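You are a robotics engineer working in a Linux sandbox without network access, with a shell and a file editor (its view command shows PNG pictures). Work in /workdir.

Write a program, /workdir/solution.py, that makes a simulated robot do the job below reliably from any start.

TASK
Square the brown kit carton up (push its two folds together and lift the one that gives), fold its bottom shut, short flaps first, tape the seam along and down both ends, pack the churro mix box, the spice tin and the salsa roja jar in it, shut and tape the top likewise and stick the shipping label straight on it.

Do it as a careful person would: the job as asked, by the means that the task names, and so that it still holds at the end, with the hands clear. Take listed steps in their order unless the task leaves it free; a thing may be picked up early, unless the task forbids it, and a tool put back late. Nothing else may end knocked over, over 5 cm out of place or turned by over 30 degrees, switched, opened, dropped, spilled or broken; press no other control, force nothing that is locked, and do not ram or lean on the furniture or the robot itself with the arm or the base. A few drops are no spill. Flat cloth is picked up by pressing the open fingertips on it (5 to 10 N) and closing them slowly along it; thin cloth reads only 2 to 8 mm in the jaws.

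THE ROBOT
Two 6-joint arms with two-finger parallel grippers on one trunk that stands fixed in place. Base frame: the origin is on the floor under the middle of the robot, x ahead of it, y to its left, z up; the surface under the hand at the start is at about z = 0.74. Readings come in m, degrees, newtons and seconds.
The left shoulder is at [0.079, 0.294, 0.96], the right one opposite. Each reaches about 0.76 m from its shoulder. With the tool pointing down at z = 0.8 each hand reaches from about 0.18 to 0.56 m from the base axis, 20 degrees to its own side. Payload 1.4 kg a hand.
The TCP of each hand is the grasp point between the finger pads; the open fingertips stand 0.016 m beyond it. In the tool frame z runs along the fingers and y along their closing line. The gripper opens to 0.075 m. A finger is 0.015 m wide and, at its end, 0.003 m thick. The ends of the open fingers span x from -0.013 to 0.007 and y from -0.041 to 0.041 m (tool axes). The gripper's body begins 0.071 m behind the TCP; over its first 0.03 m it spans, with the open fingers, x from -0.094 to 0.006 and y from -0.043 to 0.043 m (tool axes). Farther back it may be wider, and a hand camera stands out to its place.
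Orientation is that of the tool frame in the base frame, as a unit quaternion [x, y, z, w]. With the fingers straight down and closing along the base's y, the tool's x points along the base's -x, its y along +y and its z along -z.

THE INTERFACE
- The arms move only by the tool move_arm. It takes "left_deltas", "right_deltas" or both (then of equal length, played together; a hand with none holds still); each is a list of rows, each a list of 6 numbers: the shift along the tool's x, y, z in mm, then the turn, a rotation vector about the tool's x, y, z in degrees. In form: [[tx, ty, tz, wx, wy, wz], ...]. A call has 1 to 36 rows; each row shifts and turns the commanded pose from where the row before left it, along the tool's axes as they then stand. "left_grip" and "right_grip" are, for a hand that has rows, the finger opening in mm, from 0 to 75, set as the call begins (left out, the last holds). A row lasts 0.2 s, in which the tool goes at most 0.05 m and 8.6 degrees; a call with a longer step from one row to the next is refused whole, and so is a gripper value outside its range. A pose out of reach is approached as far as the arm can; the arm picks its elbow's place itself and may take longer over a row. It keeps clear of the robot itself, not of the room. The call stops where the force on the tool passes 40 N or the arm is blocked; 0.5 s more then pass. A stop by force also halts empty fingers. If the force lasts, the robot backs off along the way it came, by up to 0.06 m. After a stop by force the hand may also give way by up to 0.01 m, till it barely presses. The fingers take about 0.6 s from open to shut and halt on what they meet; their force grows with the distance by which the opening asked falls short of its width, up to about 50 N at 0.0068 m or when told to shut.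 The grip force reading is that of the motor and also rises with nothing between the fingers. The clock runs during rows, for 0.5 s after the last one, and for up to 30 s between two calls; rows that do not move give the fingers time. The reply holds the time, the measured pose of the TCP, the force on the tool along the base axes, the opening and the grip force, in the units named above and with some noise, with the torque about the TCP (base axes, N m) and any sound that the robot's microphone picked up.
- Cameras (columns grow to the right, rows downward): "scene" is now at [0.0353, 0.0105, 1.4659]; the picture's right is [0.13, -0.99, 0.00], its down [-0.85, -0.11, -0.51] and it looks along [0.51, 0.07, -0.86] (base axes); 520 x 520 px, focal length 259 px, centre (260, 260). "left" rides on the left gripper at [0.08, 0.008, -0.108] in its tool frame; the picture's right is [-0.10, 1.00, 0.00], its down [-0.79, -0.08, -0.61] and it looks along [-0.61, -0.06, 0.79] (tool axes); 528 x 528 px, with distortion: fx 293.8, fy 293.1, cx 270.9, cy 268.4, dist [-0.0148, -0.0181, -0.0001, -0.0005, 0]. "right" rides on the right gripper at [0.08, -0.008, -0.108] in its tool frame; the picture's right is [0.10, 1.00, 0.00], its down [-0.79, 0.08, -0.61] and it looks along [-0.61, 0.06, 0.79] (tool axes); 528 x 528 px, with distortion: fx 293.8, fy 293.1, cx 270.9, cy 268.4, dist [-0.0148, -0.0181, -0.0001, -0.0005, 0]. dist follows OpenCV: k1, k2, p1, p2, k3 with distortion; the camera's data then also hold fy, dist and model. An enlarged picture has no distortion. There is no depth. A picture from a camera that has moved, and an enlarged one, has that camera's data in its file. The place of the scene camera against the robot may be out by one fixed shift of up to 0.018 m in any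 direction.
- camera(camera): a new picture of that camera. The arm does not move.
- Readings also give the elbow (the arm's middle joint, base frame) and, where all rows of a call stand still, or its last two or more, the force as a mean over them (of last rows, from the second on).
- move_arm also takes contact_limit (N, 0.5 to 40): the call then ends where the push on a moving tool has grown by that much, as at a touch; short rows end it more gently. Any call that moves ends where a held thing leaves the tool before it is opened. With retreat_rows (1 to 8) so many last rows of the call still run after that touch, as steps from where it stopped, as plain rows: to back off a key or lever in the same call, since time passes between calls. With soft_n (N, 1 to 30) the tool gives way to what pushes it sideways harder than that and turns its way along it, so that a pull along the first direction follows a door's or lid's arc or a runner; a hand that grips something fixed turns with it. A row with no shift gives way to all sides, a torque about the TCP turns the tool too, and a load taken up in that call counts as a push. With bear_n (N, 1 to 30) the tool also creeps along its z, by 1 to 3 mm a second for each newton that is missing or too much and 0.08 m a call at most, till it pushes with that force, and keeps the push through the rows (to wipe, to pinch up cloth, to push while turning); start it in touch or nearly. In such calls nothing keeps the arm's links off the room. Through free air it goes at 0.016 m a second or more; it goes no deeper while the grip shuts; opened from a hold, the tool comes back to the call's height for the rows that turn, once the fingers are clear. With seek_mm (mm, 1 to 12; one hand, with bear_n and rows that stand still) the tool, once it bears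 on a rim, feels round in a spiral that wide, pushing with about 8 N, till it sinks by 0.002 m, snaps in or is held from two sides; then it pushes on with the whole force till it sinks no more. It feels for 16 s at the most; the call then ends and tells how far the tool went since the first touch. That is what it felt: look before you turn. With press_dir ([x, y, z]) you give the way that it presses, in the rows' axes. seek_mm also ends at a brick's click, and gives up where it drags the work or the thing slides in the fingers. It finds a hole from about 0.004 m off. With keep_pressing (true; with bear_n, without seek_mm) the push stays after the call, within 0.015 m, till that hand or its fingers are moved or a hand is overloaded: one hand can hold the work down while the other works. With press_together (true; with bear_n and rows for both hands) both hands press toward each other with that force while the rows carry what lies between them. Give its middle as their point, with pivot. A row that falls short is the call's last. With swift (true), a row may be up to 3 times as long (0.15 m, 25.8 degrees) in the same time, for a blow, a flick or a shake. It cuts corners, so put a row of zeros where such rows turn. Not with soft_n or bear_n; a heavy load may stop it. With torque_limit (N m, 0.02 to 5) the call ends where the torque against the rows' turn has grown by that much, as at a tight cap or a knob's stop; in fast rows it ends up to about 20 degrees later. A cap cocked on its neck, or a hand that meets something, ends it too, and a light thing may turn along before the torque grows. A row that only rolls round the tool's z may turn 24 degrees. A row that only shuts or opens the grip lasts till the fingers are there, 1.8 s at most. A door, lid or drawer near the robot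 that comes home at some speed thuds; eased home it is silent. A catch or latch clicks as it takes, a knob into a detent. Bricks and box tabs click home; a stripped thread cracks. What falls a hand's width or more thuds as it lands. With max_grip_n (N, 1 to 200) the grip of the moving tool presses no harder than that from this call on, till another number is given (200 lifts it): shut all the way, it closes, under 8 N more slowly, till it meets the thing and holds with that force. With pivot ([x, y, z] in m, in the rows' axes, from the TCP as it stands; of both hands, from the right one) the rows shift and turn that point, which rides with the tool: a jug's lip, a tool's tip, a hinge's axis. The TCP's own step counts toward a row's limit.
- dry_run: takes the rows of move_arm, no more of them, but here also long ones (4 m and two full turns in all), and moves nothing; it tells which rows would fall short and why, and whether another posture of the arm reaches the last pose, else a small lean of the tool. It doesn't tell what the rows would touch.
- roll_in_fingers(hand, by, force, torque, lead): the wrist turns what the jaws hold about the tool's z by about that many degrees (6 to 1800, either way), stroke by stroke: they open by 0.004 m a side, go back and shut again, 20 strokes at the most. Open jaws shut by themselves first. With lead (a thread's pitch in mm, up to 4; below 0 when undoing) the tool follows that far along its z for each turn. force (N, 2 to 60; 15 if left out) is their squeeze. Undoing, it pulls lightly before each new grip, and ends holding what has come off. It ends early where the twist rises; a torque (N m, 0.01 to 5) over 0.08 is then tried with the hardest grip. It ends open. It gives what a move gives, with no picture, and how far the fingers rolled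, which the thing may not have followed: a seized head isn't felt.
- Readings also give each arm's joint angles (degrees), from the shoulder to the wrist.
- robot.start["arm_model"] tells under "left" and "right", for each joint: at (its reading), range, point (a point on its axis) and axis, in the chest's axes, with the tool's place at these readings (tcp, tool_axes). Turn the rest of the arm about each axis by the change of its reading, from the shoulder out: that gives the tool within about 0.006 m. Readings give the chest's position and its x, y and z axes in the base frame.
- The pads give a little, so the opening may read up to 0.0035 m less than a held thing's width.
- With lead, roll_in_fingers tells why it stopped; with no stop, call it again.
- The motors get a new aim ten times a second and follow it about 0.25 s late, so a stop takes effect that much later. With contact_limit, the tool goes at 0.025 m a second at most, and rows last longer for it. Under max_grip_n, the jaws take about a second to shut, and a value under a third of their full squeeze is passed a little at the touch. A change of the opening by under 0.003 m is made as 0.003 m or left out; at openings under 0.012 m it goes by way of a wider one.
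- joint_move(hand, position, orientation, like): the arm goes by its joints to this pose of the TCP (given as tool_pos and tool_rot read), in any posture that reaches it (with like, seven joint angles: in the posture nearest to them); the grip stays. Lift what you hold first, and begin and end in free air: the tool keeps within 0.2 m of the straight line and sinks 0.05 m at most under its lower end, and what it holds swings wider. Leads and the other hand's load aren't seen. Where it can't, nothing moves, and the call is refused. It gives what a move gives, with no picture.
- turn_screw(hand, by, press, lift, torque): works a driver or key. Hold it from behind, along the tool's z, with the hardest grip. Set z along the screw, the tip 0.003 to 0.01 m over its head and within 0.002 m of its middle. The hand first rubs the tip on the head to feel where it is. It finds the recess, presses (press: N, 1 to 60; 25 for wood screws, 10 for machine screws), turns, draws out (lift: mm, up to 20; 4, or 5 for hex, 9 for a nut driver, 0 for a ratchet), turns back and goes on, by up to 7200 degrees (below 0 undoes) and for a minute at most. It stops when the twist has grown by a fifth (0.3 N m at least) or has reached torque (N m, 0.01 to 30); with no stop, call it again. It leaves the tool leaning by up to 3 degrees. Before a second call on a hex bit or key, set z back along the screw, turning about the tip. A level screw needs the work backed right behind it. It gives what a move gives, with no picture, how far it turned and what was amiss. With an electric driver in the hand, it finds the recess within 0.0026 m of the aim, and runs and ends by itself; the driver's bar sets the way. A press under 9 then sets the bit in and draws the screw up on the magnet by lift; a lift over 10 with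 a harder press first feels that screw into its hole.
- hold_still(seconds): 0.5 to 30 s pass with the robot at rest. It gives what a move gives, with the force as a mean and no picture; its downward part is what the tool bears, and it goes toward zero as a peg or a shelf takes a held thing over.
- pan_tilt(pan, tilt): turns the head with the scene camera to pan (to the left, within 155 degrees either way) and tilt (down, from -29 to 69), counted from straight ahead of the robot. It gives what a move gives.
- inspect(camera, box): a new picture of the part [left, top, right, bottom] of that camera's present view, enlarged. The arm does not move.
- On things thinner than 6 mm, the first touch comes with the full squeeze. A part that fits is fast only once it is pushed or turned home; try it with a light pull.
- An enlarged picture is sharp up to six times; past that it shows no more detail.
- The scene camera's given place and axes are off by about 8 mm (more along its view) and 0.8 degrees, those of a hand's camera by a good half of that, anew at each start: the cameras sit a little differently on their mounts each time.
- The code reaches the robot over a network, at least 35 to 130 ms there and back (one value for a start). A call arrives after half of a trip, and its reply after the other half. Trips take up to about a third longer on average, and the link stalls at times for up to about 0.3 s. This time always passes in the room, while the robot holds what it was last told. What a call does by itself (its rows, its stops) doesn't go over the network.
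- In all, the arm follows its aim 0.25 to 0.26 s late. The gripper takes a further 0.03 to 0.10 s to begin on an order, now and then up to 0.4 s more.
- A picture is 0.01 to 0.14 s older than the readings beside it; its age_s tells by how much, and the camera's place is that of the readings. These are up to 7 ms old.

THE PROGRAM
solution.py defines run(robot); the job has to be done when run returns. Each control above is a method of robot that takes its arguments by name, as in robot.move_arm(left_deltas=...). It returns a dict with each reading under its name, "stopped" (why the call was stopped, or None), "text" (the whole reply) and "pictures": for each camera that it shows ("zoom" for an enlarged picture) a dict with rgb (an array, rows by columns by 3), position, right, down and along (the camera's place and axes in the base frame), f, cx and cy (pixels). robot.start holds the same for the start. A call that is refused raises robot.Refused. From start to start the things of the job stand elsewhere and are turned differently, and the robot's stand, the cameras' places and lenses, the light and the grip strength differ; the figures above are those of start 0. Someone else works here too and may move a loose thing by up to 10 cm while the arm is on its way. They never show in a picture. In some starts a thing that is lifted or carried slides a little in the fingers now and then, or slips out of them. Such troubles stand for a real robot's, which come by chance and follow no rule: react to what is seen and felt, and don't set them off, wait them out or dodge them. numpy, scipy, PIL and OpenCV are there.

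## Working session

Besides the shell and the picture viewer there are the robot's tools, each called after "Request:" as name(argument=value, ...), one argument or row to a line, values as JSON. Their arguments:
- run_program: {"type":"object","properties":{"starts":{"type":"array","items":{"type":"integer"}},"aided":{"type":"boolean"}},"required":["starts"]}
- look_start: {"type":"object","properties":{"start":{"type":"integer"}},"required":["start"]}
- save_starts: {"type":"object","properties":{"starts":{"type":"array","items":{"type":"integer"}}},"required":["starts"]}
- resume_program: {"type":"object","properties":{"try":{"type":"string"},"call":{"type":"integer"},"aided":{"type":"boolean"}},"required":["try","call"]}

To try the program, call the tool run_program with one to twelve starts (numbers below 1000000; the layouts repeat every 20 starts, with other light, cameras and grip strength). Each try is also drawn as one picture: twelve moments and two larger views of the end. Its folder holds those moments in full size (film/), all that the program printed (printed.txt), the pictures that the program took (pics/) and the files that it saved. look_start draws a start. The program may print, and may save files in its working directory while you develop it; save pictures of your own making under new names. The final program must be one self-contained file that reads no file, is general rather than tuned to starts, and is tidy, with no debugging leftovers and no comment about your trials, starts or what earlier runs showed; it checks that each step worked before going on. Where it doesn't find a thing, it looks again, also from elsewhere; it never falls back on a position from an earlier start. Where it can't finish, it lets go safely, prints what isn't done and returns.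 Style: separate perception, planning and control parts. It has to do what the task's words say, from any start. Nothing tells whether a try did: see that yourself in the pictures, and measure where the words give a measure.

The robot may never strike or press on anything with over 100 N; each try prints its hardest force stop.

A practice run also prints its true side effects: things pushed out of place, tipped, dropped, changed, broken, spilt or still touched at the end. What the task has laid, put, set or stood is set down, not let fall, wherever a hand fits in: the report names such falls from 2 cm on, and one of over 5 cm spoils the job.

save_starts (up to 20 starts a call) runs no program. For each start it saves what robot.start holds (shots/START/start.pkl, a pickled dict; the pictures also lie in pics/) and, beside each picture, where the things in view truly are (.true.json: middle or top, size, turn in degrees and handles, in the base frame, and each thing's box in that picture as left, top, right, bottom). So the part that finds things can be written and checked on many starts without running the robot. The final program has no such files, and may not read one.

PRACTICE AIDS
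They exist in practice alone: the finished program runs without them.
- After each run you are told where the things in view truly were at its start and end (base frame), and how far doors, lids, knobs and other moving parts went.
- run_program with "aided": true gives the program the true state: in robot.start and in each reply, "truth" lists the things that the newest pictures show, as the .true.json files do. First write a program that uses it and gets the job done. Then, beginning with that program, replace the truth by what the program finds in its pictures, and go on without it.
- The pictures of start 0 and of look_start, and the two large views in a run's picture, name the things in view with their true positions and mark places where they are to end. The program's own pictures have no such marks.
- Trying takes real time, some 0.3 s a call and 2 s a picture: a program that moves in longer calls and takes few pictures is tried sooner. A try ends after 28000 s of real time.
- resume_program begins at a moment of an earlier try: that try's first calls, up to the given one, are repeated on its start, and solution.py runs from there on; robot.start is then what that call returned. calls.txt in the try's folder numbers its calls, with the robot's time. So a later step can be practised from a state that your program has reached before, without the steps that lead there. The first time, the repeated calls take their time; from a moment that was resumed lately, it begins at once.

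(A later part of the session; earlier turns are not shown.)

```bash
cd /workdir; cat src/30_vision.py src/35_find.py
```

```text
# ======================================================================================
# Perception: pictures, colours and model fitting
# ======================================================================================

def ramp(value, zero, one):
    return np.clip((value - zero) / (one - zero), 0, 1)


def sample(image, uv):
    """Picture values at points (..., 2), interpolated."""
    flat = (uv.reshape(-1, 2) - .5).astype(np.float32)
    flat = np.concatenate([flat, np.zeros((-len(flat) % 256, 2), np.float32)]).reshape(-1, 256, 2)
    values = cv2.remap(image, flat, None, cv2.INTER_LINEAR)
    return values.reshape((-1,) + image.shape[2:])[:uv.size // 2].reshape(uv.shape[:-1] + image.shape[2:])


def closed(paint):
    """Paints over print and other fine marks."""
    return cv2.morphologyEx(paint, cv2.MORPH_CLOSE, cv2.getStructuringElement(cv2.MORPH_ELLIPSE, (11, 11)))


def rounded(paint):
    """Fills the holes and bays that glare leaves in each patch."""
    filled = np.zeros(paint.shape, np.uint8)
    for outline in cv2.findContours((paint > .5).astype(np.uint8), cv2.RETR_EXTERNAL, cv2.CHAIN_APPROX_SIMPLE)[0]:
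        cv2.fillConvexPoly(filled, cv2.convexHull(outline), 1)
    return np.maximum(paint, cv2.erode(filled, np.ones((3, 3), np.uint8)))


def picture_pose(picture):
    return pose(picture["position"], frame(picture["along"], np.array(picture["right"])))


class View:
    """A picture with its camera's pose, its colour channels and the parts that the robot hides."""

    def __init__(self, camera, picture, T):
        self.camera, self.T, self.rgb = camera, T, picture["rgb"]
        self.K = np.array([[picture["f"], 0, picture["cx"]], [0, picture.get("fy", picture["f"]), picture["cy"]],
                           [0, 0, 1.]])
        self.dist = np.array(picture.get("dist", np.zeros(5)), float)
        log = np.log(cv2.GaussianBlur(self.rgb.astype(np.float32), (0, 0), .8) + 4)
        self.light, self.green, self.blue = log[..., 1], log[..., 1] - log[..., 0], log[..., 2] - log[..., 1]
        self.clear = np.ones(self.light.shape, np.float32)
        self.paints = {}

    def project(self, points):
        p = (points - self.T[:3, 3]) @ self.T[:3, :3]
        n = p[..., :2] / np.maximum(p[..., 2:], 1e-3)
        r = np.minimum((n * n).sum(-1, keepdims=True), 2.2)
        return n * (1 + self.dist[0] * r + self.dist[1] * r * r) * np.diag(self.K)[:2] + self.K[:2, 2]

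    def rays(self, uv):
        n = cv2.undistortPoints(np.array(uv, float).reshape(-1, 1, 2), self.K, self.dist).reshape(-1, 2)
        return np.c_[n, np.ones(len(n))] @ self.T[:3, :3].T

    def distance(self, points):
        return np.linalg.norm(points - self.T[:3, 3], axis=-1)

    def hide(self, middles, radii):
        """Marks what lies behind these balls as unseen."""
        depth = (middles - self.T[:3, 3]) @ self.T[:3, 2]
        for uv, d, r in zip(self.project(middles), depth, radii):
            if d > r + .01 and np.abs(uv).max() < 3000:
                cv2.circle(self.clear, tuple(int(c) for c in uv), int(self.K[0, 0] * (r + .004) / d) + 3, 0, -1)

    def paint(self, colour):
        """How far each pixel has the named colour, from 0 to 1."""
        if colour not in self.paints:
            self.paints[colour] = self.mix(colour).astype(np.float32)
        return self.paints[colour]

    def mix(self, colour):
        green, blue = self.green, self.blue
        if colour == "brown":
            return ramp(green, -.08, -.16) * ramp(green, -.6, -.5) * ramp(blue, -.14, -.22) * ramp(blue, -.75, -.6)
        if colour == "wood":
            return self.paint("brown") * ramp(green, -.17, -.23)
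        if colour == "orange":
            return ramp(green, -.45, -.65) * ramp(blue, -.6, -.9)
        if colour == "red":
            return ramp(green, -.55, -.85) * ramp(blue, -.75, -.5)
        if colour == "warm":
            return closed(np.maximum(ramp(green, -.43, -.7), ramp(blue, -.54, -.8)))
        if colour == "warm lump":
            return rounded(self.paint("warm"))
        if colour == "teal":
            return rounded(closed(ramp(green, -.1, .3)))
        brown = self.paint("brown") * self.clear
        level = np.median(self.light[brown > .9]) if (brown > .9).any() else 4.5
        if colour == "white":
            raw = ramp(self.light - level, -.3, .7) * ramp(green + blue, -.6, -.4)
            return cv2.morphologyEx(raw, cv2.MORPH_CLOSE, np.ones((9, 9)))
        hue = cv2.GaussianBlur(self.hue(), (0, 0), 1.5)
        wood = np.percentile(hue[brown > .9], 25) if (brown > .9).any() else 0
        return brown * ramp(hue - wood, .02, .06)

    def hue(self):
        return self.green - .7 * self.blue

    def look(self, colour, points):
        """The paint at these points and whether they are seen."""
        uv = self.project(points)
        return sample(self.paint(colour), uv), sample(self.clear, uv)

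    def channels(self, colour):
        """The channels in which the edges of a thing of this colour show, scaled alike."""
        if colour != "card":
            return self.paint(colour)[..., None].repeat(2, -1) * 1.5
        if "edges" not in self.paints:
            self.paints["edges"] = np.dstack([self.light / .25, self.hue() / .09, self.blue / .2])
        return self.paints["edges"]


def nearest_hits(origin, targets, faces):
    """How far along each ray (1 is its target) the first rectangle is met."""
    corner, u, v = faces[:, 0], faces[:, 1] - faces[:, 0], faces[:, 3] - faces[:, 0]
    normal, d = np.cross(u, v), targets - origin
    t = ((corner - origin) * normal).sum(-1) / (d @ normal.T + 1e-15)
    p = origin + t[..., None] * d[:, None] - corner
    a, b = (p * u).sum(-1) / (u * u).sum(-1), (p * v).sum(-1) / (v * v).sum(-1)
    return np.where((np.abs(a - .5) <= .5) & (np.abs(b - .5) <= .5) & (t > 0), t, np.inf).min(1)


def surface_points(faces):
    """Points all over the faces, out to just short of their edges."""
    spacing = np.sqrt(np.linalg.norm(np.cross(faces[:, 1] - faces[:, 0], faces[:, 3] - faces[:, 0]), axis=1).sum() / 100)
    points = []
    for corner, b, _, d in faces:
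        u, v = (np.linspace(.002, n - .002, 2 + int(n / spacing))[:, None] * unit(side)
                for side in (b - corner, d - corner) for n in [np.linalg.norm(side)])
        points.append((corner + u[:, None] + v).reshape(-1, 3))
    return np.concatenate(points)


def edge_points(faces):
    return np.linspace(faces, np.roll(faces, 1, 1), 12, endpoint=False).reshape(-1, 3)


class Edges:
    """The places in a view at which the edges of a model were found."""

    def __init__(self, view, faces, colour, reach):
        self.view = view
        corners = faces.reshape(-1, 3)
        first = np.arange(len(corners))
        second, behind = first // 4 * 4 + (first + 1) % 4, first // 4 * 4 + (first + 3) % 4
        spacing = .014 if colour == "card" else .008
        counts = np.maximum(1, np.linalg.norm(corners[second] - corners, axis=1) / spacing).astype(int)
        self.first, self.second = first.repeat(counts), second.repeat(counts)
        self.share = np.concatenate([(np.arange(n) + .5) / n for n in counts])[:, None]
        points = self.points(faces)
        along = unit(corners[self.second] - corners[self.first])
        inward = unit(corners[behind] - corners).repeat(counts, 0)
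        uv = view.project(points)
        tangent = unit(view.project(points + .001 * along) - uv + 1e-9)
        self.normal = tangent[:, ::-1] * [1, -1]
        depth = ((view.project(points + .001 * inward) - uv) * self.normal).sum(1)
        self.normal *= -np.sign(depth)[:, None]
        scale = view.K[0, 0] / view.distance(points)
        eye = view.T[:3, 3]
        usable = np.abs(depth) > .00025 * scale
        usable &= (1 - nearest_hits(eye, points + .002 * inward, faces)) * view.distance(points) < .002
        outside = eye + view.rays(uv + self.normal * .003 * scale[:, None])
        beyond = nearest_hits(eye, outside, faces)
        if colour == "card":
            flush = np.abs(unit(outside - eye) * np.minimum(beyond, 9)[:, None] * np.linalg.norm(outside - eye, axis=1)[:, None]
                           + eye - points)
            usable &= (flush * np.abs(np.cross(along, inward))).sum(1) > .001
        else:
            usable &= np.isinf(beyond)
        self.found, strength = self.search(uv, tangent, colour, reach * np.maximum(scale, 500))
        usable &= strength >= 0
        self.expected = usable.sum()
        keep = usable & (strength > .12)
        for name in ("first", "second", "share", "normal", "found"):
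            setattr(self, name, getattr(self, name)[keep])
        self.scale = np.minimum(scale[keep], 1000) / scale[keep]

    def points(self, faces):
        corners = faces.reshape(-1, 3)
        return corners[self.first] * (1 - self.share) + corners[self.second] * self.share

    def search(self, uv, tangent, colour, reach):
        """Along each normal, the step away from the face's own colour; its strength is -1 where unseen."""
        span = int(min(reach.max(), 30)) + 4
        steps = np.arange(-span, span + 1.)
        line = uv[:, None] + steps[:, None] * self.normal[:, None]
        profile = np.mean([sample(self.view.channels(colour), line + k * tangent[:, None]) for k in (-2, 0, 2)], 0)
        slope = np.zeros(line.shape[:2])
        slope[:, 1:-1] = np.linalg.norm(profile[:, 2:] - profile[:, :-2], axis=-1) / 2
        own = sample(self.view.paint("brown" if colour == "card" else colour), line - 3 * self.normal[:, None])
        peak = (slope >= np.roll(slope, 1, 1)) & (slope >= np.roll(slope, -1, 1)) & (own > .6)
        if colour == "card":
            inner = np.median([np.roll(profile, k, 1) for k in (5, 7, 9)], 0)
            change = np.linalg.norm(np.roll(profile, -1, 1) - inner, axis=-1)
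            peak &= change > np.linalg.norm(np.roll(profile, 2, 1) - inner, axis=-1) + .2
        clear = sample(self.view.clear, line)
        near = np.abs(steps) <= reach[:, None]
        score = np.minimum(slope, .4) * peak * near * clear * np.exp(-(steps / reach[:, None]) ** 2)
        rows, k = np.arange(len(uv)), np.clip(score.argmax(1), 1, 2 * span - 1)
        before, at, after = slope[rows, k - 1], slope[rows, k], slope[rows, k + 1]
        offset = steps[k] + np.clip((before - after) / (2 * (before - 2 * at + after) - 1e-9), -.5, .5)
        strength = np.where(clear[:, span - 3:span + 4].min(1) > .5, at * (score[rows, k] > 0), -1)
        return uv + offset[:, None] * self.normal, strength

    def misfit(self, faces):
        """About the millimetres by which each place lies off the model's edge."""
        return ((self.view.project(self.points(faces)) - self.found) * self.normal).sum(1) * self.scale


def fit_edges(views, model, colour, start, spread, reaches=(.012, .007, .004)):
    """Fits model(values) -> faces to the views; gives the values, the share of edges met and their count."""
    values, spread = np.array(start, float), np.array(spread, float)
    for reach in reaches:
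        edges = [Edges(view, model(values), colour, reach) for view in views]

        def misfit(v):
            faces = model(v)
            return np.concatenate([e.misfit(faces) for e in edges] + [(v - start) / spread])

        values = least_squares(misfit, values, x_scale=spread, loss="cauchy", f_scale=250 * reach, max_nfev=12).x
    met = (np.abs(misfit(values)[:-len(values)]) < 2).sum()
    return values, met / max(1, sum(e.expected for e in edges)), met


def coverage(probes, colour, places):
    """For each place (x, y, yaw): how well the probes (view, points, whether the colour is wanted), set there, agree."""
    c, s = cos(places[:, 2:]), sin(places[:, 2:])
    hit, seen = 0, 0
    for view, points, wanted in probes:
        world = np.stack([places[:, :1] + c * points[:, 0] - s * points[:, 1],
                          places[:, 1:2] + s * points[:, 0] + c * points[:, 1], 0 * c + points[:, 2]], -1)
        paint, clear = view.look(colour, world)
        hit, seen = hit + (np.where(wanted, paint, 1 - paint) * clear).sum(1), seen + clear.sum(1)
    doubt = .2 * max(len(points) for _, points, _ in probes)
    return (hit + doubt / 2) / (seen + doubt)


def all_over(views, faces):
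    """Probes for the whole surface of a model."""
    points = surface_points(faces)
    return [(view, points, True) for view in views]


def around_outline(view, faces, place, depths):
    """A probe on both sides of the outline of a model that stands at the place."""
    eye = view.T[:3, 3]
    starts, ends = faces.reshape(-1, 3), np.roll(faces, -1, 1).reshape(-1, 3)
    counts = np.maximum(1, np.linalg.norm(ends - starts, axis=1) / .022).astype(int)
    share = np.concatenate([(np.arange(n) + .5) / n for n in counts])[:, None]
    along = (ends - starts).repeat(counts, 0)
    points = starts.repeat(counts, 0) + share * along
    across = unit(np.cross(points - eye, along))
    on_outline = np.not_equal(*(np.isfinite(nearest_hits(eye, points + side * .005 * across, faces)) for side in (-1, 1)))
    points = np.concatenate([(points + side * depth * across)[on_outline] for depth in depths for side in (-1, 1)])
    return view, apply(inv(planar(*place, 0)), points), np.isfinite(nearest_hits(eye, points, faces))


def search_place(probes, colour, start, spread, rounds=5, count=250):
    """The place near start at which the probes agree best with the colour."""
    random = np.random.default_rng(0)
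    best, spread = np.array(start, float), np.array(spread, float)
    for _ in range(rounds):
        places = np.vstack([best, best + random.uniform(-1, 1, (count, 3)) * spread])
        scores = coverage(probes, colour, places)
        best, spread = places[scores.argmax()], spread * .45
    return best, scores.max()


GRID_STEP = .005
GRID = np.stack(np.meshgrid(np.arange(.15, 1., GRID_STEP), np.arange(-1., .65, GRID_STEP), [0.], indexing="ij"), -1)[:, :, 0]


def colour_map(views, colour, height):
    """The colour's share over the room's plan, at this height."""
    looks = [view.look(colour, GRID + height * Z) for view in views]
    return sum(paint * clear for paint, clear in looks) / (sum(clear for _, clear in looks) + .01)


def peaks(plan, size, count):
    """Where patches of about this size stand out most."""
    n = round(size / GRID_STEP) // 2 * 2 + 1
    score = cv2.blur(plan, (n, n)) - cv2.blur(plan, (3 * n, 3 * n))
    found = []
    for _ in range(count):
        i, j = np.unravel_index(score.argmax(), score.shape)
        if score[i, j] > .08:
            found.append(GRID[i, j, :2])
        cv2.circle(score, (int(j), int(i)), n, -1, -1)
    return found


# ======================================================================================
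# Perception: finding the things
# ======================================================================================

COLOURS = {BOX: "teal", TIN: "warm lump", JAR: "warm lump", GUN: "warm", LABEL: "white"}
TELLTALES = {BOX: ("teal", .06), TIN: ("orange", .055), JAR: ("red", .04), GUN: ("orange", .1), LABEL: ("white", .08)}


def thing_faces(name, place):
    return apply(resting(name, *place), SHAPES[name][0])


def flat_carton_faces(place):
    return Carton(place, corner=FLAT).faces()


def fit_thing(views, name, guess, spread):
    """The place (x, y, yaw) of a thing near a guess, and how well it fits, from 0 to 1."""
    colour = COLOURS[name]
    place, covered = search_place(all_over(views, thing_faces(name, (0, 0, 0))), colour, guess, spread)
    place, share, count = fit_edges(views, lambda v: thing_faces(name, v), colour, place, (.01, .01, 10), (.008, .004))
    return place, share * min(1, count / 12) * ramp(covered, .5, .8)


def find_thing(views, name, allowed):
    """Looks for a thing wherever allowed(x, y) holds."""
    telltale, size = TELLTALES[name]
    plan = colour_map(views, telltale, SHAPES[name][1]) * allowed(GRID[..., 0], GRID[..., 1])
    best = None, 0
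    for x, y in peaks(plan, size, 3):
        if name == GUN:
            guesses = [((x, y, 0) - rot(Z, yaw) @ ROLL + yaw * Z, (.03, .03, 15)) for yaw in range(-180, 180, 20)]
            handle = all_over(views, thing_faces(GUN, (0, 0, 0))[:6])
            guess, spread = guesses[coverage(handle, "red", np.array([g for g, _ in guesses])).argmax()]
        else:
            guess, spread = (x, y, -90), (.02, .02, 0 if name == JAR else 90)
        best = max(best, fit_thing(views, name, guess, spread), key=lambda found: found[1])
    return best


def find_hub(view, gun):
    """How far the hub of the gun with about this pose lies off, across the line of sight, and how well it fits."""
    disc = apply(gun, drum(HUB_RADIUS, 0, HUB, 24)[24:])
    across = frame(apply(gun, HUB) - view.T[:3, 3], X)[:, :2].T
    rings = apply(gun, [HUB + share * HUB_RADIUS * heading(a) for share in (.5, .85, 1.25) for a in range(0, 360, 15)])
    shifts = np.array(list(itertools.product(np.arange(-.036, .037, .003), repeat=2)))
    paint, clear = view.look("red", rings + (shifts @ across)[:, None])
    start = shifts[((2 * paint - 1) * clear * np.repeat([1, 1, -1], 24)).sum(1).argmax()]
    middle = apply(gun, HUB)
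    values, share, count = fit_edges([view], lambda v: middle + (disc - middle) * v[2] + v[:2] @ across, "red",
                                     [*start, 1], (.01, .01, .01), (.006, .004))
    return values[:2], across, share * min(1, count / 12)


def play(carton):
    """The angles of the carton that may differ from what is believed, and by about how much."""
    if carton.corner == FLAT:
        return {}
    if carton.stance == LYING or carton.long.min() > 45:
        return dict(corner=7 if carton.loose else 1.5)
    return dict(corner=4 if carton.loose else 1.5, short=10 if carton.short.min() > 15 else 2, long=2)


def fit_carton(views, guess, spread):
    """The carton near a guess and how well it fits."""
    free = play(guess)
    sizes = [np.size(getattr(guess, name)) for name in free]

    def model(values):
        parts = np.split(values[3:], np.cumsum(sizes)[:-1])
        return guess.but(place=values[:3], **{name: part.squeeze()[()] for name, part in zip(free, parts)})

    values = np.concatenate([guess.place] + [np.ravel(getattr(guess, name)) for name in free])
    stages = [((.012, .03, .06), spread)] if spread[0] > .03 else []
    for depths, spread in stages + [((.004, .01, .02), np.minimum(spread, (.025, .025, 10)))]:
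        probes = [around_outline(view, model(values).faces(), values[:3], depths) for view in views]
        values[:3], covered = search_place(probes, "card", values[:3], spread, 4, 300)
    values, share, count = fit_edges(views, lambda v: model(v).faces(), "card", values,
                                     np.r_[.01, .01, 4, np.repeat(list(free.values()), sizes)], (.009, .006, .004))
    return guess.but(place=values[:3], corner=model(values).corner), share * min(1, count / 60) * ramp(covered, .55, .7)


def find_flat_carton(views):
    plan = colour_map(views, "card", TABLE + .01) * (GRID[..., 1] < .2)
    fits = [fit_carton(views, Carton((x, y + .075, -90), corner=FLAT), (.08, .08, 50)) for x, y in peaks(plan, .25, 2)]
    return max(fits, key=lambda found: found[1], default=(None, 0))


def find_table(views):
    """The table top's front, left and right edge."""
    wood = colour_map(views, "wood", TABLE) > .5
    rows, columns = np.flatnonzero(wood.sum(1) > .3 / GRID_STEP), np.flatnonzero(wood.sum(0) > .15 / GRID_STEP)
    if not len(rows) or not len(columns):
        raise Failure("the table is not to be seen")
    return GRID[rows[0], 0, 0], GRID[0, columns[-1], 1], GRID[0, columns[0], 1]


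def find_leaflet(views, behind):
    """The place of the foot of the leaflet that leans behind the given point; x runs along the foot."""
    xs, half = np.linspace(-1, 1, 25), LEAFLET_SIZE[0] / 2
    sheet = [(x * (half - .005), h * sin(LEAFLET_LEAN), TABLE + h * cos(LEAFLET_LEAN)) for x in xs for h in (.006, .015, .03)]
    table = [(x * half, -d, TABLE) for x in xs for d in (.006, .018)]
    table += [(side * (half + d), y, TABLE) for side in (-1, 1) for d in (.01, .025, .04) for y in (0, .01, .02)]
    wanted = np.arange(len(sheet) + len(table)) < len(sheet)
    probes = [(view, np.array(sheet + table), wanted) for view in views]
    return search_place(probes, "white", (behind[0] + .3, behind[1], -90), (.17, .25, 30), 6, 1500)


def on_table(table):
    front, left, right = table
    return lambda x, y: (x > front - .02) & (x < front + .55) & (y > right) & (y < left + .02)


def whereabouts(name, carton, table):
    """Where a thing is looked for at first: the tape gun right of the carton, the rest left of it."""
    front, left, right = table
    return on_table((front, carton[1], right) if name == GUN else (front, left, carton[1] - .1))
```

```bash
cd /workdir; cat src/56_packing.py src/58_places.py; cat dev/full.py; cat lib/harness.py; cat /tmp/ed.py; cat /tmp/e1.py
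```

```text
# ======================================================================================
# Planning: packing and labelling
# ======================================================================================

FLOOR = 2 * BOARD + .004  # the height at which goods are let go

# The least and the most x, y, yaw, roll and pitch at which each of the goods is let go, in the carton's plan.
# Only the tin is low enough to lie where the short flaps swing down.
SLOTS = {BOX: ((0, -.042, 178, 0, -4), (0, -.032, 182, 22, 6)),
         TIN: ((.058, .03, 170, -22, -4), (.062, .04, 188, 0, 9)),
         JAR: ((-.018, .026, 150, -22, -6), (-.013, .04, 210, 0, 9))}


def improve(score, values, low, high, rounds=5, count=30):
    """A random search from each row of values on; gives the best values and their scores."""
    random = np.random.default_rng(0)
    for k in range(rounds):
        steps = random.normal(0, .4 * .6 ** k, (len(values), count, len(low))) * np.subtract(high, low)
        steps[:, 0] = 0
        trials = np.clip(values[:, None] + steps, low, high)
        scores = score(trials)
        values = trials[np.arange(len(values)), scores.argmax(1)]
    return values, scores.max(1)


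def symmetries(name):
    return np.array([planar(0, 0, yaw, 0) for yaw in range(0, 360, 30 if name == JAR else 180)])


def in_carton(carton, name, values, height):
    """Poses of one of the goods for values (..., 5) as in SLOTS, with its lowest edge at the height."""
    T = np.zeros(values.shape[:-1] + (4, 4))
    T[..., :3, :3] = Rotation.from_euler("ZXY", values[..., 2:].reshape(-1, 3), degrees=True).as_matrix().reshape(T[..., :3, :3].shape)
    T[..., :2, 3], T[..., 2, 3], T[..., 3, 3] = values[..., :2], height + np.abs(T[..., 2, :3]) @ GOODS[name] / 2, 1
    return carton.ground @ T


def resting_in(name, T):
    """Where in the carton's plan a thing comes to lie that is let go at the pose T."""
    return planar(T[0, 3], T[1, 3] - .025 * T[1, 2], azimuth(T[:3, 0]), 2 * BOARD + GOODS[name][2] / 2)


def packing_room(carton, name, poses, grips, beside):
    """How much room the left hand and the thing have; touching other goods matters less than touching the carton."""
    faces = carton.faces()
    boards = sheets(np.concatenate([faces[:4], faces[5::2]]))
    q, margin = inverse(LEFT, poses @ grips)
    hand = arm_balls(LEFT, q, hand_balls(gripped_width(name) + .008))
    outline = np.unique(SHAPES[name][0].reshape(-1, 3).round(4), axis=0)
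    thing = outline @ np.swapaxes(poses[..., :3, :3], -1, -2) + poses[..., None, :3, 3]
    soft = np.minimum(clearance(thing, 0, boards + beside), clearance(*hand, beside))
    return np.minimum(np.minimum(clearance(*hand, boards), soft + .005), (margin - 4) / 300)


def plan_packing_grasps(carton, name, beside):
    """The best grasps on one of the goods, and the room that each leaves in the carton."""
    reach = (GOODS[name][0] - GOODS[name][1]) / 2 * .95
    grips = np.array([pose([x, 0, GOODS[name][2] / 2 - .02 + .016 * cos(lean)], frame(-Z, X) @ rot(Y, lean))
                      for lean in range(-45, 10, 9) for x in sorted({-reach, 0, reach})])
    low, high = SLOTS[name]
    rooms = improve(lambda v: packing_room(carton, name, in_carton(carton, name, v, FLOOR), grips[:, None], beside),
                    np.tile(np.mean(SLOTS[name], 0), (len(grips), 1)), low, high)[1]
    best = [k for k in np.argsort(-rooms)[:3 if name == JAR else 6] if rooms[k] > min(.004, rooms.max() - .002)]
    return grips[best], rooms[best]


def roominess(carton):
    return min(.006, *(plan_packing_grasps(carton, name, [])[1][0] for name in (BOX, JAR)))


def packing_picks(name, poses, grips, rooms, solids):
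    """Scores (poses, symmetries, grips) for picking one of the goods up with each packing grasp."""
    turned = symmetries(name)[:, None] @ grips
    picks = handling(LEFT, poses, turned.reshape(-1, 4, 4), solids).reshape(len(poses), len(turned), -1)
    return graded(np.minimum(picks, .4), -100 * rooms)


def plan_packing_way(carton, name, grip, beside):
    """Tool poses from the carton's floor up to above its flaps."""
    low, high = np.array(SLOTS[name])
    values, way = np.mean(SLOTS[name], 0)[None], []
    for rise, play in ((0, 0), (.022, 1), (.05, 1), (.08, 1), (.115, 1), (.15, .5), (.19, 0)):
        def score(trials):
            room = packing_room(carton, name, in_carton(carton, name, trials, FLOOR + rise), grip, beside)
            return np.minimum(room, .025) - np.abs(trials - values[:, None]) @ [.02, .02, 2e-5, 2e-5, 2e-5]

        values = improve(score, values, low, high, count=50)[0]
        way.append(in_carton(carton, name, values[0], FLOOR + rise) @ grip)
        low, high = values[0] + play * np.outer([-1, 1], [.012, .014, 6, 9, 4])
    return np.array(way)


PINCH, PINCH_GAP = np.array([0, -.042, 0]), .02  # where the fingertips meet on the label's overhang
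TAPPING = 7.


def plan_label(label, carton, solids):
    """The left hand's pinch, the label's pose in it and on the carton, the way to lay it and the right hand's taps on it."""
    boards = sheets(carton.faces())
    styles = np.array(list(itertools.product(range(-60, 61, 15), (-1, 1), (0, 10, 20, 30))))
    flat = np.array([placed(rot(Z, yaw) @ frame(Y, side * X), fingertip(), PINCH + .02 * sin(yaw) * X) for yaw, side, _ in styles])
    pinches = flat @ np.array([about(fingertip(), X, -side * pitch) for _, side, pitch in styles])
    strokes = label @ np.stack([pinches @ pose(-.045 * Z), pinches, pose(.07 * Z) @ pinches], 1)
    picks = graded(merit(LEFT, strokes, hand_balls(PINCH_GAP), solids + boards, .005), np.abs(styles) @ [.004, 0, .012])
    best = -9, None
    for side, tilt in itertools.product((-1, 1), (28, 35, 42)):
        spot = carton.lid @ planar(0, side * (FLANK - LABEL_SIZE[0] / 2 - .003), -90, BOARD)
        arc = [spot @ pose([0, ahead, up]) @ about(PINCH, X, -tilt) for ahead, up in ((.025, .11), (.025, .07), (.009, .04), (0, .011))]
        layings = np.array(arc) @ flat[:, None]
        scores = graded(np.minimum(merit(LEFT, layings, hand_balls(.008), solids + boards, .004), picks + 1), tilt / 100 - picks)
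        k = scores.argmax()
        if scores[k] > best[0]:
            best = scores[k], (pinches[k], inv(flat[k]), spot, layings[k])
    if best[1] is None:
        return None, -9
    spot, laying = best[1][2:]
    styles = np.array(list(itertools.product((0, 15, 30, 45), (-1, 1))))
    axes = np.array([carton.lid[:3, :3] @ rot(Y, lean) @ frame(-Z, side * X) for lean, side in styles])
    taps = at_tips(axes[:, None], apply(spot, [(0, y, 0) for y in np.linspace(.046, -.046, 5)]))
    merits = touching(RIGHT, approached(taps, .03 * Z), [boards], solids, .056)
    room = apart(arm_balls(RIGHT, inverse(RIGHT, taps[:, 0])[0], hand_balls(.04)), arm_balls(LEFT, inverse(LEFT, laying[-1])[0], hand_balls(0)))
    taps, score = pick(taps, np.minimum(merits, room / .03 - .3), styles[:, 0] / 150)
    return (*best[1], taps), min(best[0], score)


# ======================================================================================
# Planning: where on the table each part of the job is done
# ======================================================================================

DRIFT = np.array([-.003, .018, -1])  # of the carton's place as it is squared


def plan_with(plan, *arguments, solids, gun):
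    """A plan that keeps off the gun if it can."""
    result, score = plan(*arguments, solids + gun)
    return result if score > .1 else plan(*arguments, solids)[0]


def standing_sweep(lying, goal, solids, gun):
    hand, poses = plan_with(plan_standing, lying, goal, solids=solids, gun=gun)
    return Swept([(hand, poses, LEADING_GAP)], [lying, goal, lying.but(place=goal.place)])


def laying_sweep(start, lying, solids, gun):
    poses, lengthwise, width = plan_with(plan_turning, start, lying, -90, solids=solids, gun=gun)
    return Swept([(hand, [shifted(T, -SIDE[hand] * off * along) for T, along in zip(poses[hand], lengthwise) for off in (0, .03)],
                   width * (hand == LEFT)) for hand in HANDS], [start, lying])


class Places:
    """The carton's places for each part of the job, and what is swept over before and after the bottom is taped."""

    def __init__(self, flat, table, solids, gun):
        front, self.flat = table[0], flat.place
        self.taping = np.array([max(.425, front + .105), -.165, -82])
        self.labelling = [self.taping, self.taping + [0, -.035, 17], self.taping + [0, -.06, 0], self.taping + [0, .08, 0]]
        packings = [Carton((x, y, -90), ON_BOTTOM) for y in (-.035, -.06, -.01) for x in {max(x, front + .1) for x in (.4, .37)}]
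        self.packing = max(packings, key=lambda carton: 5 * roominess(carton) + carton.place[0] / 100
                           + min(clearance(surface_points(carton.faces()), 0, solids[1:]), .055)).place
        self.folding = [self.taping, *(np.array([self.packing[0], y, yaw]) for y, yaw in ((-.1, -80), (-.1, -70), (-.16, -75)))]

        def turning_over(place):
            lying = Carton(place, short=90, long=90)
            scores = plan_turning(lying.but(stance=ON_FLAPS), lying, -90, solids)[1], self.upright(lying, solids)[1]
            return min(*scores, .4) - 3 * lying.off(self.taping)

        shifts = [(0, 0, 0), (0, 0, -8), (0, .03, -4), (0, -.035, -8), (-.03, -.035, -10), (-.03, -.065, -14), (0, -.07, -12)]
        self.turning = max((np.maximum(self.taping + shift, [front + .1, -1, -180]) for shift in shifts), key=turning_over)

        def ranked(places, obstacles, cost):
            plans = [(score - 1.5 * flat.off(place) - .1 * (flat.off(place) > 0) - cost(place), np.array(place), styles, score)
                     for place, (styles, score) in zip(places, plan_squaring(places, table, obstacles))]
            return sorted(plans, key=lambda plan: -plan[0])

        def unwieldy(place):
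            return -np.mean([np.clip(self.upright(Carton(place + DRIFT + shift), solids)[1], -1.5, .5) for shift in (0, [-.012, 0, 4])])

        def cramped(place):
            return 12 * max(.425 - place[0] + .0045 * (place[2] + 95), 0) + 4 * max(place[1] + .08, 0)

        grid = itertools.product(np.arange(.37, .51, .03), np.arange(-.23, .02, .03), (-108, -102, -95, -88))
        best = ranked([flat.place, *grid], solids, cramped)[:16]
        costs = {tuple(plan[1]): unwieldy(plan[1]) for plan in best}
        plans = ranked(list(costs), solids, lambda place: costs[place] + .4) + ranked(list(costs), solids + gun, costs.get)
        rank, self.squaring, styles, self.squaring_score = max(plans, key=lambda plan: plan[0])
        if rank < -3:
            raise Failure("there is no place to square the carton")
        self.early = Swept([(hand, poses, 0) for hand, poses in squaring_strokes(flat.but(place=self.squaring), styles).items()],
                           [flat.but(place=place) for place in sliding_way(flat, self.squaring, solids)])
        lying = Carton(self.squaring + DRIFT)
        self.early += standing_sweep(lying, self.upright(lying, solids)[0], solids, gun) + Swept(cartons=[Carton(self.taping, ON_FLAPS)])
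        self.late = self.turning_over_sweep(solids, [])

    def upright(self, lying, solids):
        """Where best to stand the lying carton on its far end, and the score for that."""
        others = [(self.packing[0], y, yaw) for y, yaw in ((-.1, -80), (-.04, -78), (-.1, -70), (-.16, -75), (-.05, -68))]
        plans = []
        for place in [self.taping if lying.loose else self.packing, *others]:
            goal = Carton(place, ON_FLAPS if lying.loose else ON_BOTTOM)
            plans.append((goal, plan_standing(lying, goal, solids)[1] - .15 * bool(plans)))
            if plans[-1][1] > .55:
                break
        return max(plans, key=lambda plan: plan[1])

    def turning_over_sweep(self, solids, gun):
        lying = Carton(self.turning, short=90, long=90)
        return (laying_sweep(lying.but(stance=ON_FLAPS), lying, solids, gun) + standing_sweep(lying, self.upright(lying, solids)[0], solids, gun)
                + Swept(cartons=[Carton(self.packing, ON_BOTTOM)]))
def body(robot): whole(robot)
"""dev harness: logging, checkpoints for resume"""
import os,re,sys,time,pickle,contextlib,traceback,glob
import numpy as np, cv2
from core import *
np.set_printoptions(precision=3,suppress=True,linewidth=200)
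class Spy:
    def __init__(s,robot,n=0): s.r=robot;s.start=robot.start;s.Refused=robot.Refused;s.n=n;s.truth={};s.clock=0;s.see(robot.start)
    def see(s,rep):
        s.clock=rep.get('clock',s.clock)
        t=rep.get('truth') or []
        if isinstance(t,dict): t=t.get('things',[])
        for x in t: s.truth[x['name']]=x
    def __getattr__(s,name):
        f=getattr(s.r,name)
        def call(**k):
            try: rep=f(**k)
            finally: s.n+=1
            s.see(rep)
            if rep.get('stopped'): print('  !stopped',name,rep['stopped'])
            return rep
        return call
SPY=None;DRY=False
def start_no():
    m=re.search(r'start(\d+)',os.getcwd());return int(m.group(1)) if m else -1
def say(*a): print(f'[{SPY.n} {SPY.clock:.0f}s]',*a)
def save(job,tag):
    r=job.rig.robot;job.rig.robot=None
    pickle.dump((job,SPY.n,SPY.truth),open(f'ck_{tag}.pkl','wb'));job.rig.robot=r
def load(path):
    job,SPY.n,SPY.truth=pickle.load(open(path,'rb'));job.rig.robot=SPY
    if not hasattr(job.rig,'routes'): job.rig.routes={h:[] for h in HANDS}
    if DRY:
        m=SPY.r;m.job=job;Bench.belief=lambda b:b.carton and b.carton.faces();rig=job.rig;m.T={h:rig.tool(h) for h in HANDS};m.th.update(job.poses);m.w=dict(rig.widths)
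        for h,l in rig.loads.items(): m.held[h]=l and (l.name,l.T)
        rig.calibration=Calibration();rig.commanded=dict(m.T);rig.read(m.reply());rig.scene=m.start['pictures']['scene']
    elif 'left_tool_pos' in SPY.start: job.rig.read(SPY.start)
    return job
def snap(job,p,r=.2,tag=''):
    v=job.rig.view('scene',CORNERS*r*[1,1,.5]+p);cv2.imwrite(f'snap_{SPY.n:03d}{tag}.png',v.rgb[...,::-1]);return v
def tr(name,*keys):
    t=SPY.truth.get(name)
    return t and [t.get(k) for k in keys or ('centre','yaw','tilt')]
def flaps(end):
    return [SPY.truth.get(f'brown kit carton {w} {end} flap',{}).get('now') for w in WALLS]
def corner():
    for k,t in SPY.truth.items():
        if 'left wall' in k: return t['now']
        if 'back wall' in k: return 180-t['now']
def main(robot,body):
    global SPY
    SPY=Spy(robot)
    with open('log.txt','w',buffering=1) as f, contextlib.redirect_stdout(f):
        try: body(SPY)
        except Exception: traceback.print_exc(limit=-4,file=f)
        say('end')
TRACE=None
def n0(v): return '['+' '.join('%.0f'%x if x is not None else '-' for x in v)+']'
def trace(job):
    """logs every move to trace.txt"""
    global TRACE,JOB
    JOB=job;keep_views()
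    TRACE=open('trace.txt','a',buffering=1);send=Rig.send
    def logged(rig,commands,*a,**k):
        names=[f.name for f in traceback.extract_stack()[:-1] if f.name not in('send','logged','main','run','<module>')][-3:]
        try: send(rig,commands,*a,**k)
        finally:
            G=job.carton.ground[:3,:3] if job.carton else np.eye(3);t=''
            for h in commands:
                A=rig.aims[h];t+=f" {h[0].upper()} lag{n0((apply(rig.tool(h),A.at)-apply(A.T,A.at))@G*1e3)} F{n0(np.array(rig.reply[h+'_contact_force'])@G)} w{rig.widths[h]*1e3:.0f}"
            c=tr('brown kit carton');end='top' if job.carton and job.carton.stance==ON_BOTTOM else 'bottom'
            snd=' '.join(re.findall(r'[^.\n]*(?:heard|ound:|microphone)[^.\n]*',rig.reply['text']))
            if c: t+=f" | {n0(np.array(c[0])*1e3)} {c[1]:.0f} {c[2]} c{corner() or 0:.0f} {n0(flaps(end))}"
            print(f"{SPY.n} {SPY.clock:.0f}s {'/'.join(names)}{t} {snd} {rig.reply['stopped'] or ''}",file=TRACE)
    Rig.send=logged
def hsnap(job,hand,tag='h'): cv2.imwrite(f'snap_{SPY.n+1:03d}{tag}.png',job.rig.view(hand).rgb[...,::-1])
def true_carton(job):
    t=tr('brown kit carton')
    if not t: return job.carton
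    c=job.carton;yaw=c.place[2]+wrap(t[1]-c.place[2],180);p=np.array(t[0])[:2]
    n=heading(yaw+90)[:2];p=p+.077*n*np.sign((c.place[:2]-p)@n);return c.but(place=(p[0],p[1],yaw))
def true_gun(job):
    """corrects the load pose by the truth (gun not flat)"""
    rig=job.rig;g=SPY.truth['red tape gun'];T=rig.tool(RIGHT)@rig.loads[RIGHT].T;h,c=apply(inv(T),[g['handles'][0],g['centre']])
    a=unit([.094,.017,0]);b=unit(c-h);ax=np.cross(a,b);D=pose(h,turn(np.degrees(ax)));say('gun error',n0(h*1e3),n0(np.degrees(ax)));rig.loads[RIGHT].T=rig.loads[RIGHT].T@D
def look_at(hand,target,facing,solids,other,dist=(.45,.65)):
    r=np.random.default_rng(0);S=unit(r.normal(0,1,(20000,3)));S=S[(S@facing<-.25)&(S[:,2]<-.1)&(S[:,0]<.35)]
    P=np.array([placed(frame(s,unit(r.normal(0,1,3)))@frame(unit([-.7,0,.79]),X).T,EYE,target-r.uniform(*dist)*s) for s in S]);m=merit(hand,P[:,None],hand_balls(OPEN),solids,.03);P,S=P[m>.5],S[m>.5]
    d=apart(arm_balls(hand,inverse(hand,P)[0],hand_balls(OPEN)),other);k=np.argmax(np.minimum(d,.05)*20-.5*np.abs(S@facing+.65));say('look',S[k],d[k]);return P[k]
def hzoom(job,hand,p,r):
    rig=job.rig
    if not hasattr(rig,'hv') or hand not in rig.hv: rig.hv={hand:rig.view(hand)}
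    v=rig.hv[hand];v.readings=dict(rig.readings);v.T=rig.calibration.camera_pose(v);uv=v.project(np.array([p]))[0];d=np.linalg.norm(p-v.T[:3,3]);k=int(293*r/d);uv=np.clip(uv,k,527-k)
    pic=rig.robot.inspect(camera=hand,box=[int(uv[0]-k),int(uv[1]-k),int(uv[0]+k),int(uv[1]+k)])['pictures']['zoom'];cv2.imwrite(f'snap_{SPY.n:03d}h.png',pic['rgb'][...,::-1])
def watch(job):
    """logs the roller's steps"""
    for name in ('bear','glide','sight'):
        def wrapd(r,*a,f=getattr(Roller,name),name=name,**k):
            out=f(r,*a,**k);rig=r.rig;c=r.carton;G=rig.tool(RIGHT)@rig.loads[RIGHT].T;g=SPY.truth.get('red tape gun');t=''
            if g:
                tc=true_carton(job);h,m=np.array(g['handles'][0]),np.array(g['centre']);d=m-apply(G,[.094,.017,0]);t=n0(apply(inv(tc.lid),apply(G,ROLLER)+d+(d-(h-G[:3,3]))*1.4)*1e3)+' box'+n0((tc.place-c.place)*[1e3,1e3,1])
            say(name,np.round(a[-1] if name=='glide' else a,3),out,'at',n0(apply(inv(c.lid),apply(G,ROLLER)+r.error)*1e3),'true',t,'F',n0(rig.exerted(RIGHT)@c.lid[:3,:3]),'e',n0(r.error@c.lid[:3,:3]*1e3));return out
        setattr(Roller,name,wrapd)
def ends(job):
    rig=job.rig;c=job.carton
    for h in HANDS:
        rig.travel({h:look_at(h,apply(c.lid,[-END*SIDE[h],0,-.02]),-SIDE[h]*c.lid[:3,0],job.room.without(),rig.body(OTHER[h]),(.25,.4))},{h:OPEN});hsnap(job,h,h[0]);job.rest(h)
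    snap(job,c.lid[:3,3])

def keep_views():
    """saves each view with its pose and the truth, for offline vision work"""
    view=Rig.view
    def logged(rig,*a,**k):
        v=view(rig,*a,**k)
        if not DRY: pickle.dump((dict(camera=v.camera,T=v.T,K=v.K,dist=v.dist,mount=v.mount,readings=v.readings,clear=v.clear.astype(bool),png=cv2.imencode('.png',v.rgb)[1]),SPY.truth,
            [f.name for f in traceback.extract_stack()[:-1]][-4:],JOB and (JOB.carton,JOB.poses)),open(f'view_{SPY.n:03d}.pkl','wb'))
        return v
    Rig.view=logged
JOB=None
def get_view(path):
    d,truth,names,state=pickle.load(open(path,'rb'));K=d['K']
    v=View(d['camera'],dict(rgb=cv2.imdecode(d['png'],1),f=K[0,0],fy=K[1,1],cx=K[0,2],cy=K[1,2],dist=d['dist']),d['T'])
    v.clear=d['clear'].astype(np.float32);v.mount=d['mount'];v.readings=d['readings'];v.truth=truth;v.names=names;v.state=state;return v

TN={BOX:BOX,TIN:TIN,JAR:JAR,GUN:'red tape gun',LABEL:'shipping label'}
def true_place(job):
    """true place of the carton in the program's convention, and its tilt"""
    t=tr('brown kit carton')
    if not t: return None
    if t[0][2]<.76: return np.array([*t[0][:2],t[1]])
    if job.carton.stance==LYING: return np.array([*t[0][:2],job.carton.place[2]+wrap(t[1]-job.carton.place[2],180)])
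    return true_carton(job).place
def spy_on(job):
    """logs failures, sightings and picks"""
    def wrap_(cls,name,after):
        f=getattr(cls,name)
        def g(s,*a,**k):
            out=f(s,*a,**k);after(s,out,*a);return out
        setattr(cls,name,g)
    def sighted(b,out,*a):
        c,fit=out;t=true_place(b);who=[f.name for f in traceback.extract_stack()[:-2] if f.name not in('g','attempt','see_carton','main','body','run','<module>','h')][-2:]
        say(' see','/'.join(who),'%.2f'%fit,c.stance[:9],n0(c.place*[1e3,1e3,1]),'c%.0f'%c.corner,n0([*c.short,*c.long]),'err',t is not None and n0((c.place-t)*[1e3,1e3,1]),'c%.0f'%(corner() or 0),n0(flaps('top' if c.stance==ON_BOTTOM else 'bottom')))
        if 'expect_carton' in who and not DRY:
            for h in HANDS: b.rig.view(h)
    def confirmed(b,out,name,*a):
        t=SPY.truth.get(TN[name]);p=place_of(b.poses[name]) if name in b.poses else np.zeros(3)
        say(' confirm',name[:5],out,n0(p*[1e3,1e3,1]),t and n0([*((p[:2]-(t['handles'][0] if name==GUN else t['centre'])[:2])*1e3),wrap(p[2]-t['yaw'],180)*(name!=JAR)]))
    wrap_(Bench,'sight_carton',sighted);wrap_(Bench,'confirm',confirmed);wrap_(Bench,'find',lambda b,o,n,*a:confirmed(b,'found',n))
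    init=Failure.__init__
    def failed(e,*a):
        init(e,*a);who=[f.name for f in traceback.extract_stack()[:-1] if f.name not in('g','attempt','main','body','run','<module>','send','logged')][-4:]
        if who[-1]!='find_route': say('FAIL','/'.join(who),str(a[0])[:110])
    Failure.__init__=failed
def whole(robot,resume=None,first=0,last=99):
    Bench.belief=lambda b:b.carton and b.carton.faces()
    b=load(resume) if resume else Job(robot)
    trace(b);watch(b);spy_on(b)
    if DRY: robot.r.job=b
    try:
        for k,step in list(enumerate(b.steps()))[first:last]:
            b.attempt(*step[1:]);say('DONE',k,step[0]);save(b,str(k))
            if k in(3,8,9) and not DRY: snap(b,b.carton.lid[:3,3],.16)
    except Failure: traceback.print_exc(limit=-3,file=sys.stdout)
    if last==99:
        b.let_go()
        if GUN in b.homes: b.return_gun()
        b.let_go()
        if b.carton.stance==ON_BOTTOM and not DRY: ends(b)
    return b
def sub(path, old, new):
    path='/workdir/src/'+[f for f in __import__('os').listdir('/workdir/src') if f.startswith(path)][0]
    s=open(path).read(); assert s.count(old)==1,(path,old[:60],s.count(old)); open(path,'w').write(s.replace(old,new))
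def cut(path, start, end, new):
    path='/workdir/src/'+[f for f in __import__('os').listdir('/workdir/src') if f.startswith(path)][0]
    s=open(path).read(); assert s.count(start)==1,(path,start,s.count(start)); a=s.index(start); b=s.index(end,a+1); open(path,'w').write(s[:a]+new+s[b:])
exec(open('/tmp/ed.py').read())
sub('30','''        if colour == "warm lump":
            return rounded(self.paint("warm"))
''','''        if colour == "warm lump":
            return rounded(grown(self.paint("warm"), closed(ramp(green, -.39, -.47))))
''')
sub('30','''def picture_pose(''','''def grown(paint, faint):
    """Adds the faint patches that touch a painted one."""
    labels = cv2.connectedComponents((np.maximum(paint, faint) > .5).astype(np.uint8))[1]
    return np.maximum(paint, faint * np.isin(labels, labels[paint > .9]))


def picture_pose(''')
sub('70','''        """Picks a thing up; false if it is not where it was or is missed."""
        rig = self.rig
        rig.travel({hand: backed(self.poses[name] @ grasp, APPROACH)}, {hand: OPEN})
        if not self.confirm(name, [rig.view(hand)], self.poses[name]):
            return False
''','''        """Picks a thing up; false, after a new look for it, if it is not where it was or is missed."""
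        rig, believed = self.rig, self.poses[name]
        rig.travel({hand: backed(believed @ grasp, APPROACH)}, {hand: OPEN})
        if not self.confirm(name, [rig.view(hand)], believed):
            self.find(name)
            same = min((self.poses[name] @ T for T in symmetries(name, place_of(inv(self.poses[name]) @ believed)[2])), key=lambda T: gap(T, believed)[1])
            if (np.array(gap(same, believed)) > [.015, 10]).any():
                return False
            self.note(name, same)
            rig.travel({hand: backed(same @ grasp, APPROACH)})
''')
sub('70','''        rig.stroke({hand: [backed(at, APPROACH)]})
        return False
''','''        rig.stroke({hand: [backed(at, APPROACH)]})
        self.find(name)
        return False
''')
sub('70','''                return self.put(hand, goal)
            self.find(name)
''','''                return self.put(hand, goal)
''')
```

```bash
cd /workdir; for s in 0 3 4 7 12; do echo "== $s"; grep -E "bear|sight " runs/051_start$s/log.txt | head -12 | sed -E 's/ +/ /g; s/\[ /[/g' | cut -c1-150; done
```

```text
== 0
[254 380s] sight [] True at [175 -1 -39] true [177 -4 -33] box[-7 2 1] F [-0 -2 0] e [13 -3 9]
[256 382s] bear [-0.185 112. ] True at [126 2 -48] true [129 -1 -37] box[-7 2 1] F [-7 2 -2] e [18 -0 5]
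[257 383s] bear [-0.145 112. ] True at [126 -5 -16] true [129 -5 -6] box[-8 2 1] F [-6 -1 0] e [19 -0 5]
[259 386s] bear [-0.098 100. ] True at [99 -13 15] true [90 -10 17] box[-8 2 1] F [-0 1 -6] e [19 -4 17]
[260 388s] bear [-0.065 95. ] True at [66 -1 16] true [59 1 15] box[-8 2 1] F [-1 1 -7] e [19 -4 18]
[261 389s] bear [-0.02 92. ] True at [21 -1 16] true [14 2 16] box[-8 2 1] F [-1 1 -7] e [19 -4 18]
[264 396s] bear [0.02 68. ] False at [-22 -1 16] true [-37 16 17] box[-18 1 1] F [-1 0 -6] e [19 -4 19]
[265 398s] bear [0.06 40. ] False at [-60 0 16] true [-85 19 15] box[-18 1 1] F [-1 -0 -7] e [19 -4 19]
[266 400s] bear [0.1 2. ] False at [-109 1 -26] true [-150 25 -37] box[-20 -10 1] F [-1 -0 -1] e [19 -4 19]
== 3
[181 300s] sight [] True at [159 3 -49] true [160 2 -51] box[8 11 1] F [-0 -1 0] e [-2 2 -1]
[183 303s] bear [-0.185 112. ] True at [125 3 -59] true [128 -8 -46] box[7 21 2] F [-5 1 -1] e [13 11 -14]
[184 304s] bear [-0.145 112. ] False at [125 -8 -16] true [128 -21 -4] box[7 24 2] F [-6 1 -0] e [18 11 -15]
[186 307s] bear [-0.098 100. ] False at [100 -18 15] true [92 -27 16] box[7 21 2] F [-1 2 -7] e [18 6 -1]
[187 309s] bear [-0.065 95. ] True at [63 -4 16] true [57 -11 14] box[7 21 2] F [-1 2 -7] e [18 6 1]
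[188 310s] bear [-0.02 92. ] True at [18 -2 16] true [15 -7 13] box[7 21 2] F [-1 1 -7] e [18 6 1]
[191 317s] bear [0.02 68. ] True at [-25 0 16] true [-26 -6 16] box[7 21 2] F [-0 1 -7] e [18 6 1]
[192 319s] bear [0.06 40. ] True at [-58 -1 16] true [-59 -4 14] box[7 21 2] F [-1 -0 -6] e [18 6 2]
[193 321s] bear [0.1 2. ] True at [-100 0 15] true [-100 -3 12] box[7 21 2] F [-1 -0 -6] e [18 6 5]
[198 332s] bear [0.145 2. ] True at [-125 -8 -5] true [-125 -10 -10] box[7 19 2] F [5 0 -0] e [10 6 5]
[199 333s] bear [0.185 2. ] True at [-126 -2 -40] true [-124 -4 -45] box[7 19 2] F [7 0 -1] e [9 6 5]
== 4
[243 349s] sight [] True at [169 6 -35] true [164 3 -26] box[-1 -2 -1] F [-0 2 -1] e [7 6 10]
[245 351s] bear [-0.185 112. ] True at [126 0 -45] true [127 -4 -35] box[-1 -1 -1] F [-7 3 -3] e [9 7 8]
[246 352s] bear [-0.145 112. ] True at [126 -7 -16] true [126 -12 -6] box[-1 0 -1] F [-7 1 -1] e [11 7 8]
[248 356s] bear [-0.098 100. ] False at [99 -15 15] true [88 -16 16] box[-1 -2 -1] F [-1 2 -7] e [11 3 20]
[249 357s] bear [-0.065 95. ] True at [62 -4 16] true [51 -7 14] box[-1 -2 -1] F [-1 2 -8] e [11 3 21]
[250 358s] bear [-0.02 92. ] True at [15 -2 16] true [5 -6 13] box[-1 -2 -1] F [-1 1 -7] e [11 3 21]
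[253 365s] bear [0.02 68. ] True at [-23 3 16] true [-40 2 15] box[-5 -3 -1] F [-1 -0 -7] e [11 3 18]
[254 367s] bear [0.06 40. ] True at [-58 3 16] true [-81 4 12] box[-6 -3 -1] F [-1 -1 -7] e [11 3 13]
[255 369s] bear [0.1 2. ] True at [-103 4 17] true [-114 6 10] box[-7 14 -0] F [-0 -0 -8] e [11 3 5]
[261 380s] bear [0.145 2. ] False at [-102 -16 -2] true [-124 -18 -12] box[-4 2 -1] F [1 -0 -0] e [11 3 5]
[262 381s] bear [0.145 2. 8. ] False at [-124 -17 -1] true [-124 -16 -11] box[-4 2 -1] F [2 -0 -0] e [-13 3 5]
[263 382s] bear [0.185 2. ] True at [-125 -5 -30] true [-125 -6 -39] box[-4 2 -1] F [7 1 -3] e [-15 3 5]
== 7
[209 340s] sight [] True at [171 -5 -42] true [171 -7 -39] box[5 2 -1] F [-0 0 -0] e [8 -5 5]
[211 342s] bear [-0.185 112. ] True at [126 -0 -46] true [128 -2 -39] box[5 2 -1] F [-7 2 -2] e [9 -5 4]
[212 343s] bear [-0.145 112. ] True at [126 -6 -20] true [129 -7 -12] box[5 2 -1] F [-6 -2 1] e [10 -5 4]
[214 347s] bear [-0.098 100. ] True at [99 -10 15] true [93 -9 14] box[5 2 -1] F [-1 1 -6] e [10 -7 13]
[215 348s] bear [-0.065 95. ] True at [65 -1 16] true [60 -1 14] box[5 2 -1] F [-1 1 -7] e [10 -7 14]
[216 350s] bear [-0.02 92. ] True at [20 0 16] true [14 -2 15] box[5 2 -1] F [-1 -0 -6] e [10 -7 14]
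[219 357s] bear [0.02 68. ] True at [-22 2 16] true [-30 9 15] box[-4 2 -1] F [-1 -1 -6] e [10 -7 13]
[220 359s] bear [0.06 40. ] True at [-59 1 16] true [-73 7 15] box[-4 2 -1] F [-1 -0 -7] e [10 -7 11]
[221 361s] bear [0.1 2. ] True at [-103 2 16] true [-114 9 12] box[-4 9 -1] F [-0 0 -7] e [10 -7 6]
[226 371s] bear [0.145 2. ] False at [-127 0 -2] true [-152 6 -11] box[-3 2 -1] F [9 1 -1] e [19 -7 6]
[227 372s] bear [0.145 2. 8. ] False at [-126 0 -2] true [-154 6 -11] box[-3 2 -1] F [8 0 -1] e [19 -7 6]
[228 373s] bear [0.185 2. ] False at [-127 3 -49] true [-163 8 -56] box[-3 2 -1] F [9 1 -1] e [30 -7 6]
== 12
[199 321s] sight [] False at [156 3 -47] true [166 -33 -31] box[18 4 7] F [1 -4 0] e [0 0 0]
[201 323s] bear [-0.185 112. ] False at [126 -3 -41] true [128 -33 -25] box[17 7 7] F [-4 -1 -0] e [16 0 0]
[202 324s] bear [-0.185 112. 8. ] False at [125 4 -35] true [126 -25 -19] box[17 14 6] F [-6 -2 -1] e [26 0 0]
[203 326s] bear [-0.145 112. ] False at [125 -3 -7] true [121 -29 9] box[15 20 6] F [-5 -1 0] e [34 0 0]
[205 327s] sight [] False at [158 0 -46] true [135 -29 -30] box[16 3 6] F [0 -0 -0] e [34 0 0]
[207 329s] bear [-0.185 112. ] False at [126 11 -33] true [128 -16 -15] box[16 16 6] F [-8 2 -3] e [29 0 0]
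[208 330s] bear [-0.185 112. 8. ] False at [125 10 -31] true [126 -17 -14] box[15 18 6] F [-8 0 -2] e [31 0 0]
[209 331s] bear [-0.145 112. ] False at [125 -3 -12] true [123 -28 3] box[15 23 6] F [-4 -3 1] e [37 0 0]
[211 332s] sight [] False at [159 2 -46] true [132 -27 -32] box[16 3 6] F [1 -2 1] e [37 0 0]
[213 334s] bear [-0.185 112. ] False at [127 12 -36] true [126 -15 -19] box[15 15 6] F [-7 -0 -1] e [29 0 0]
[214 335s] bear [-0.185 112. 8. ] False at [126 9 -35] true [128 -18 -19] box[15 18 6] F [-7 -2 -0] e [30 0 0]
[215 337s] bear [-0.145 112. ] False at [125 -0 -4] true [123 -25 12] box[14 24 6] F [-5 -1 0] e [39 0 0]
```

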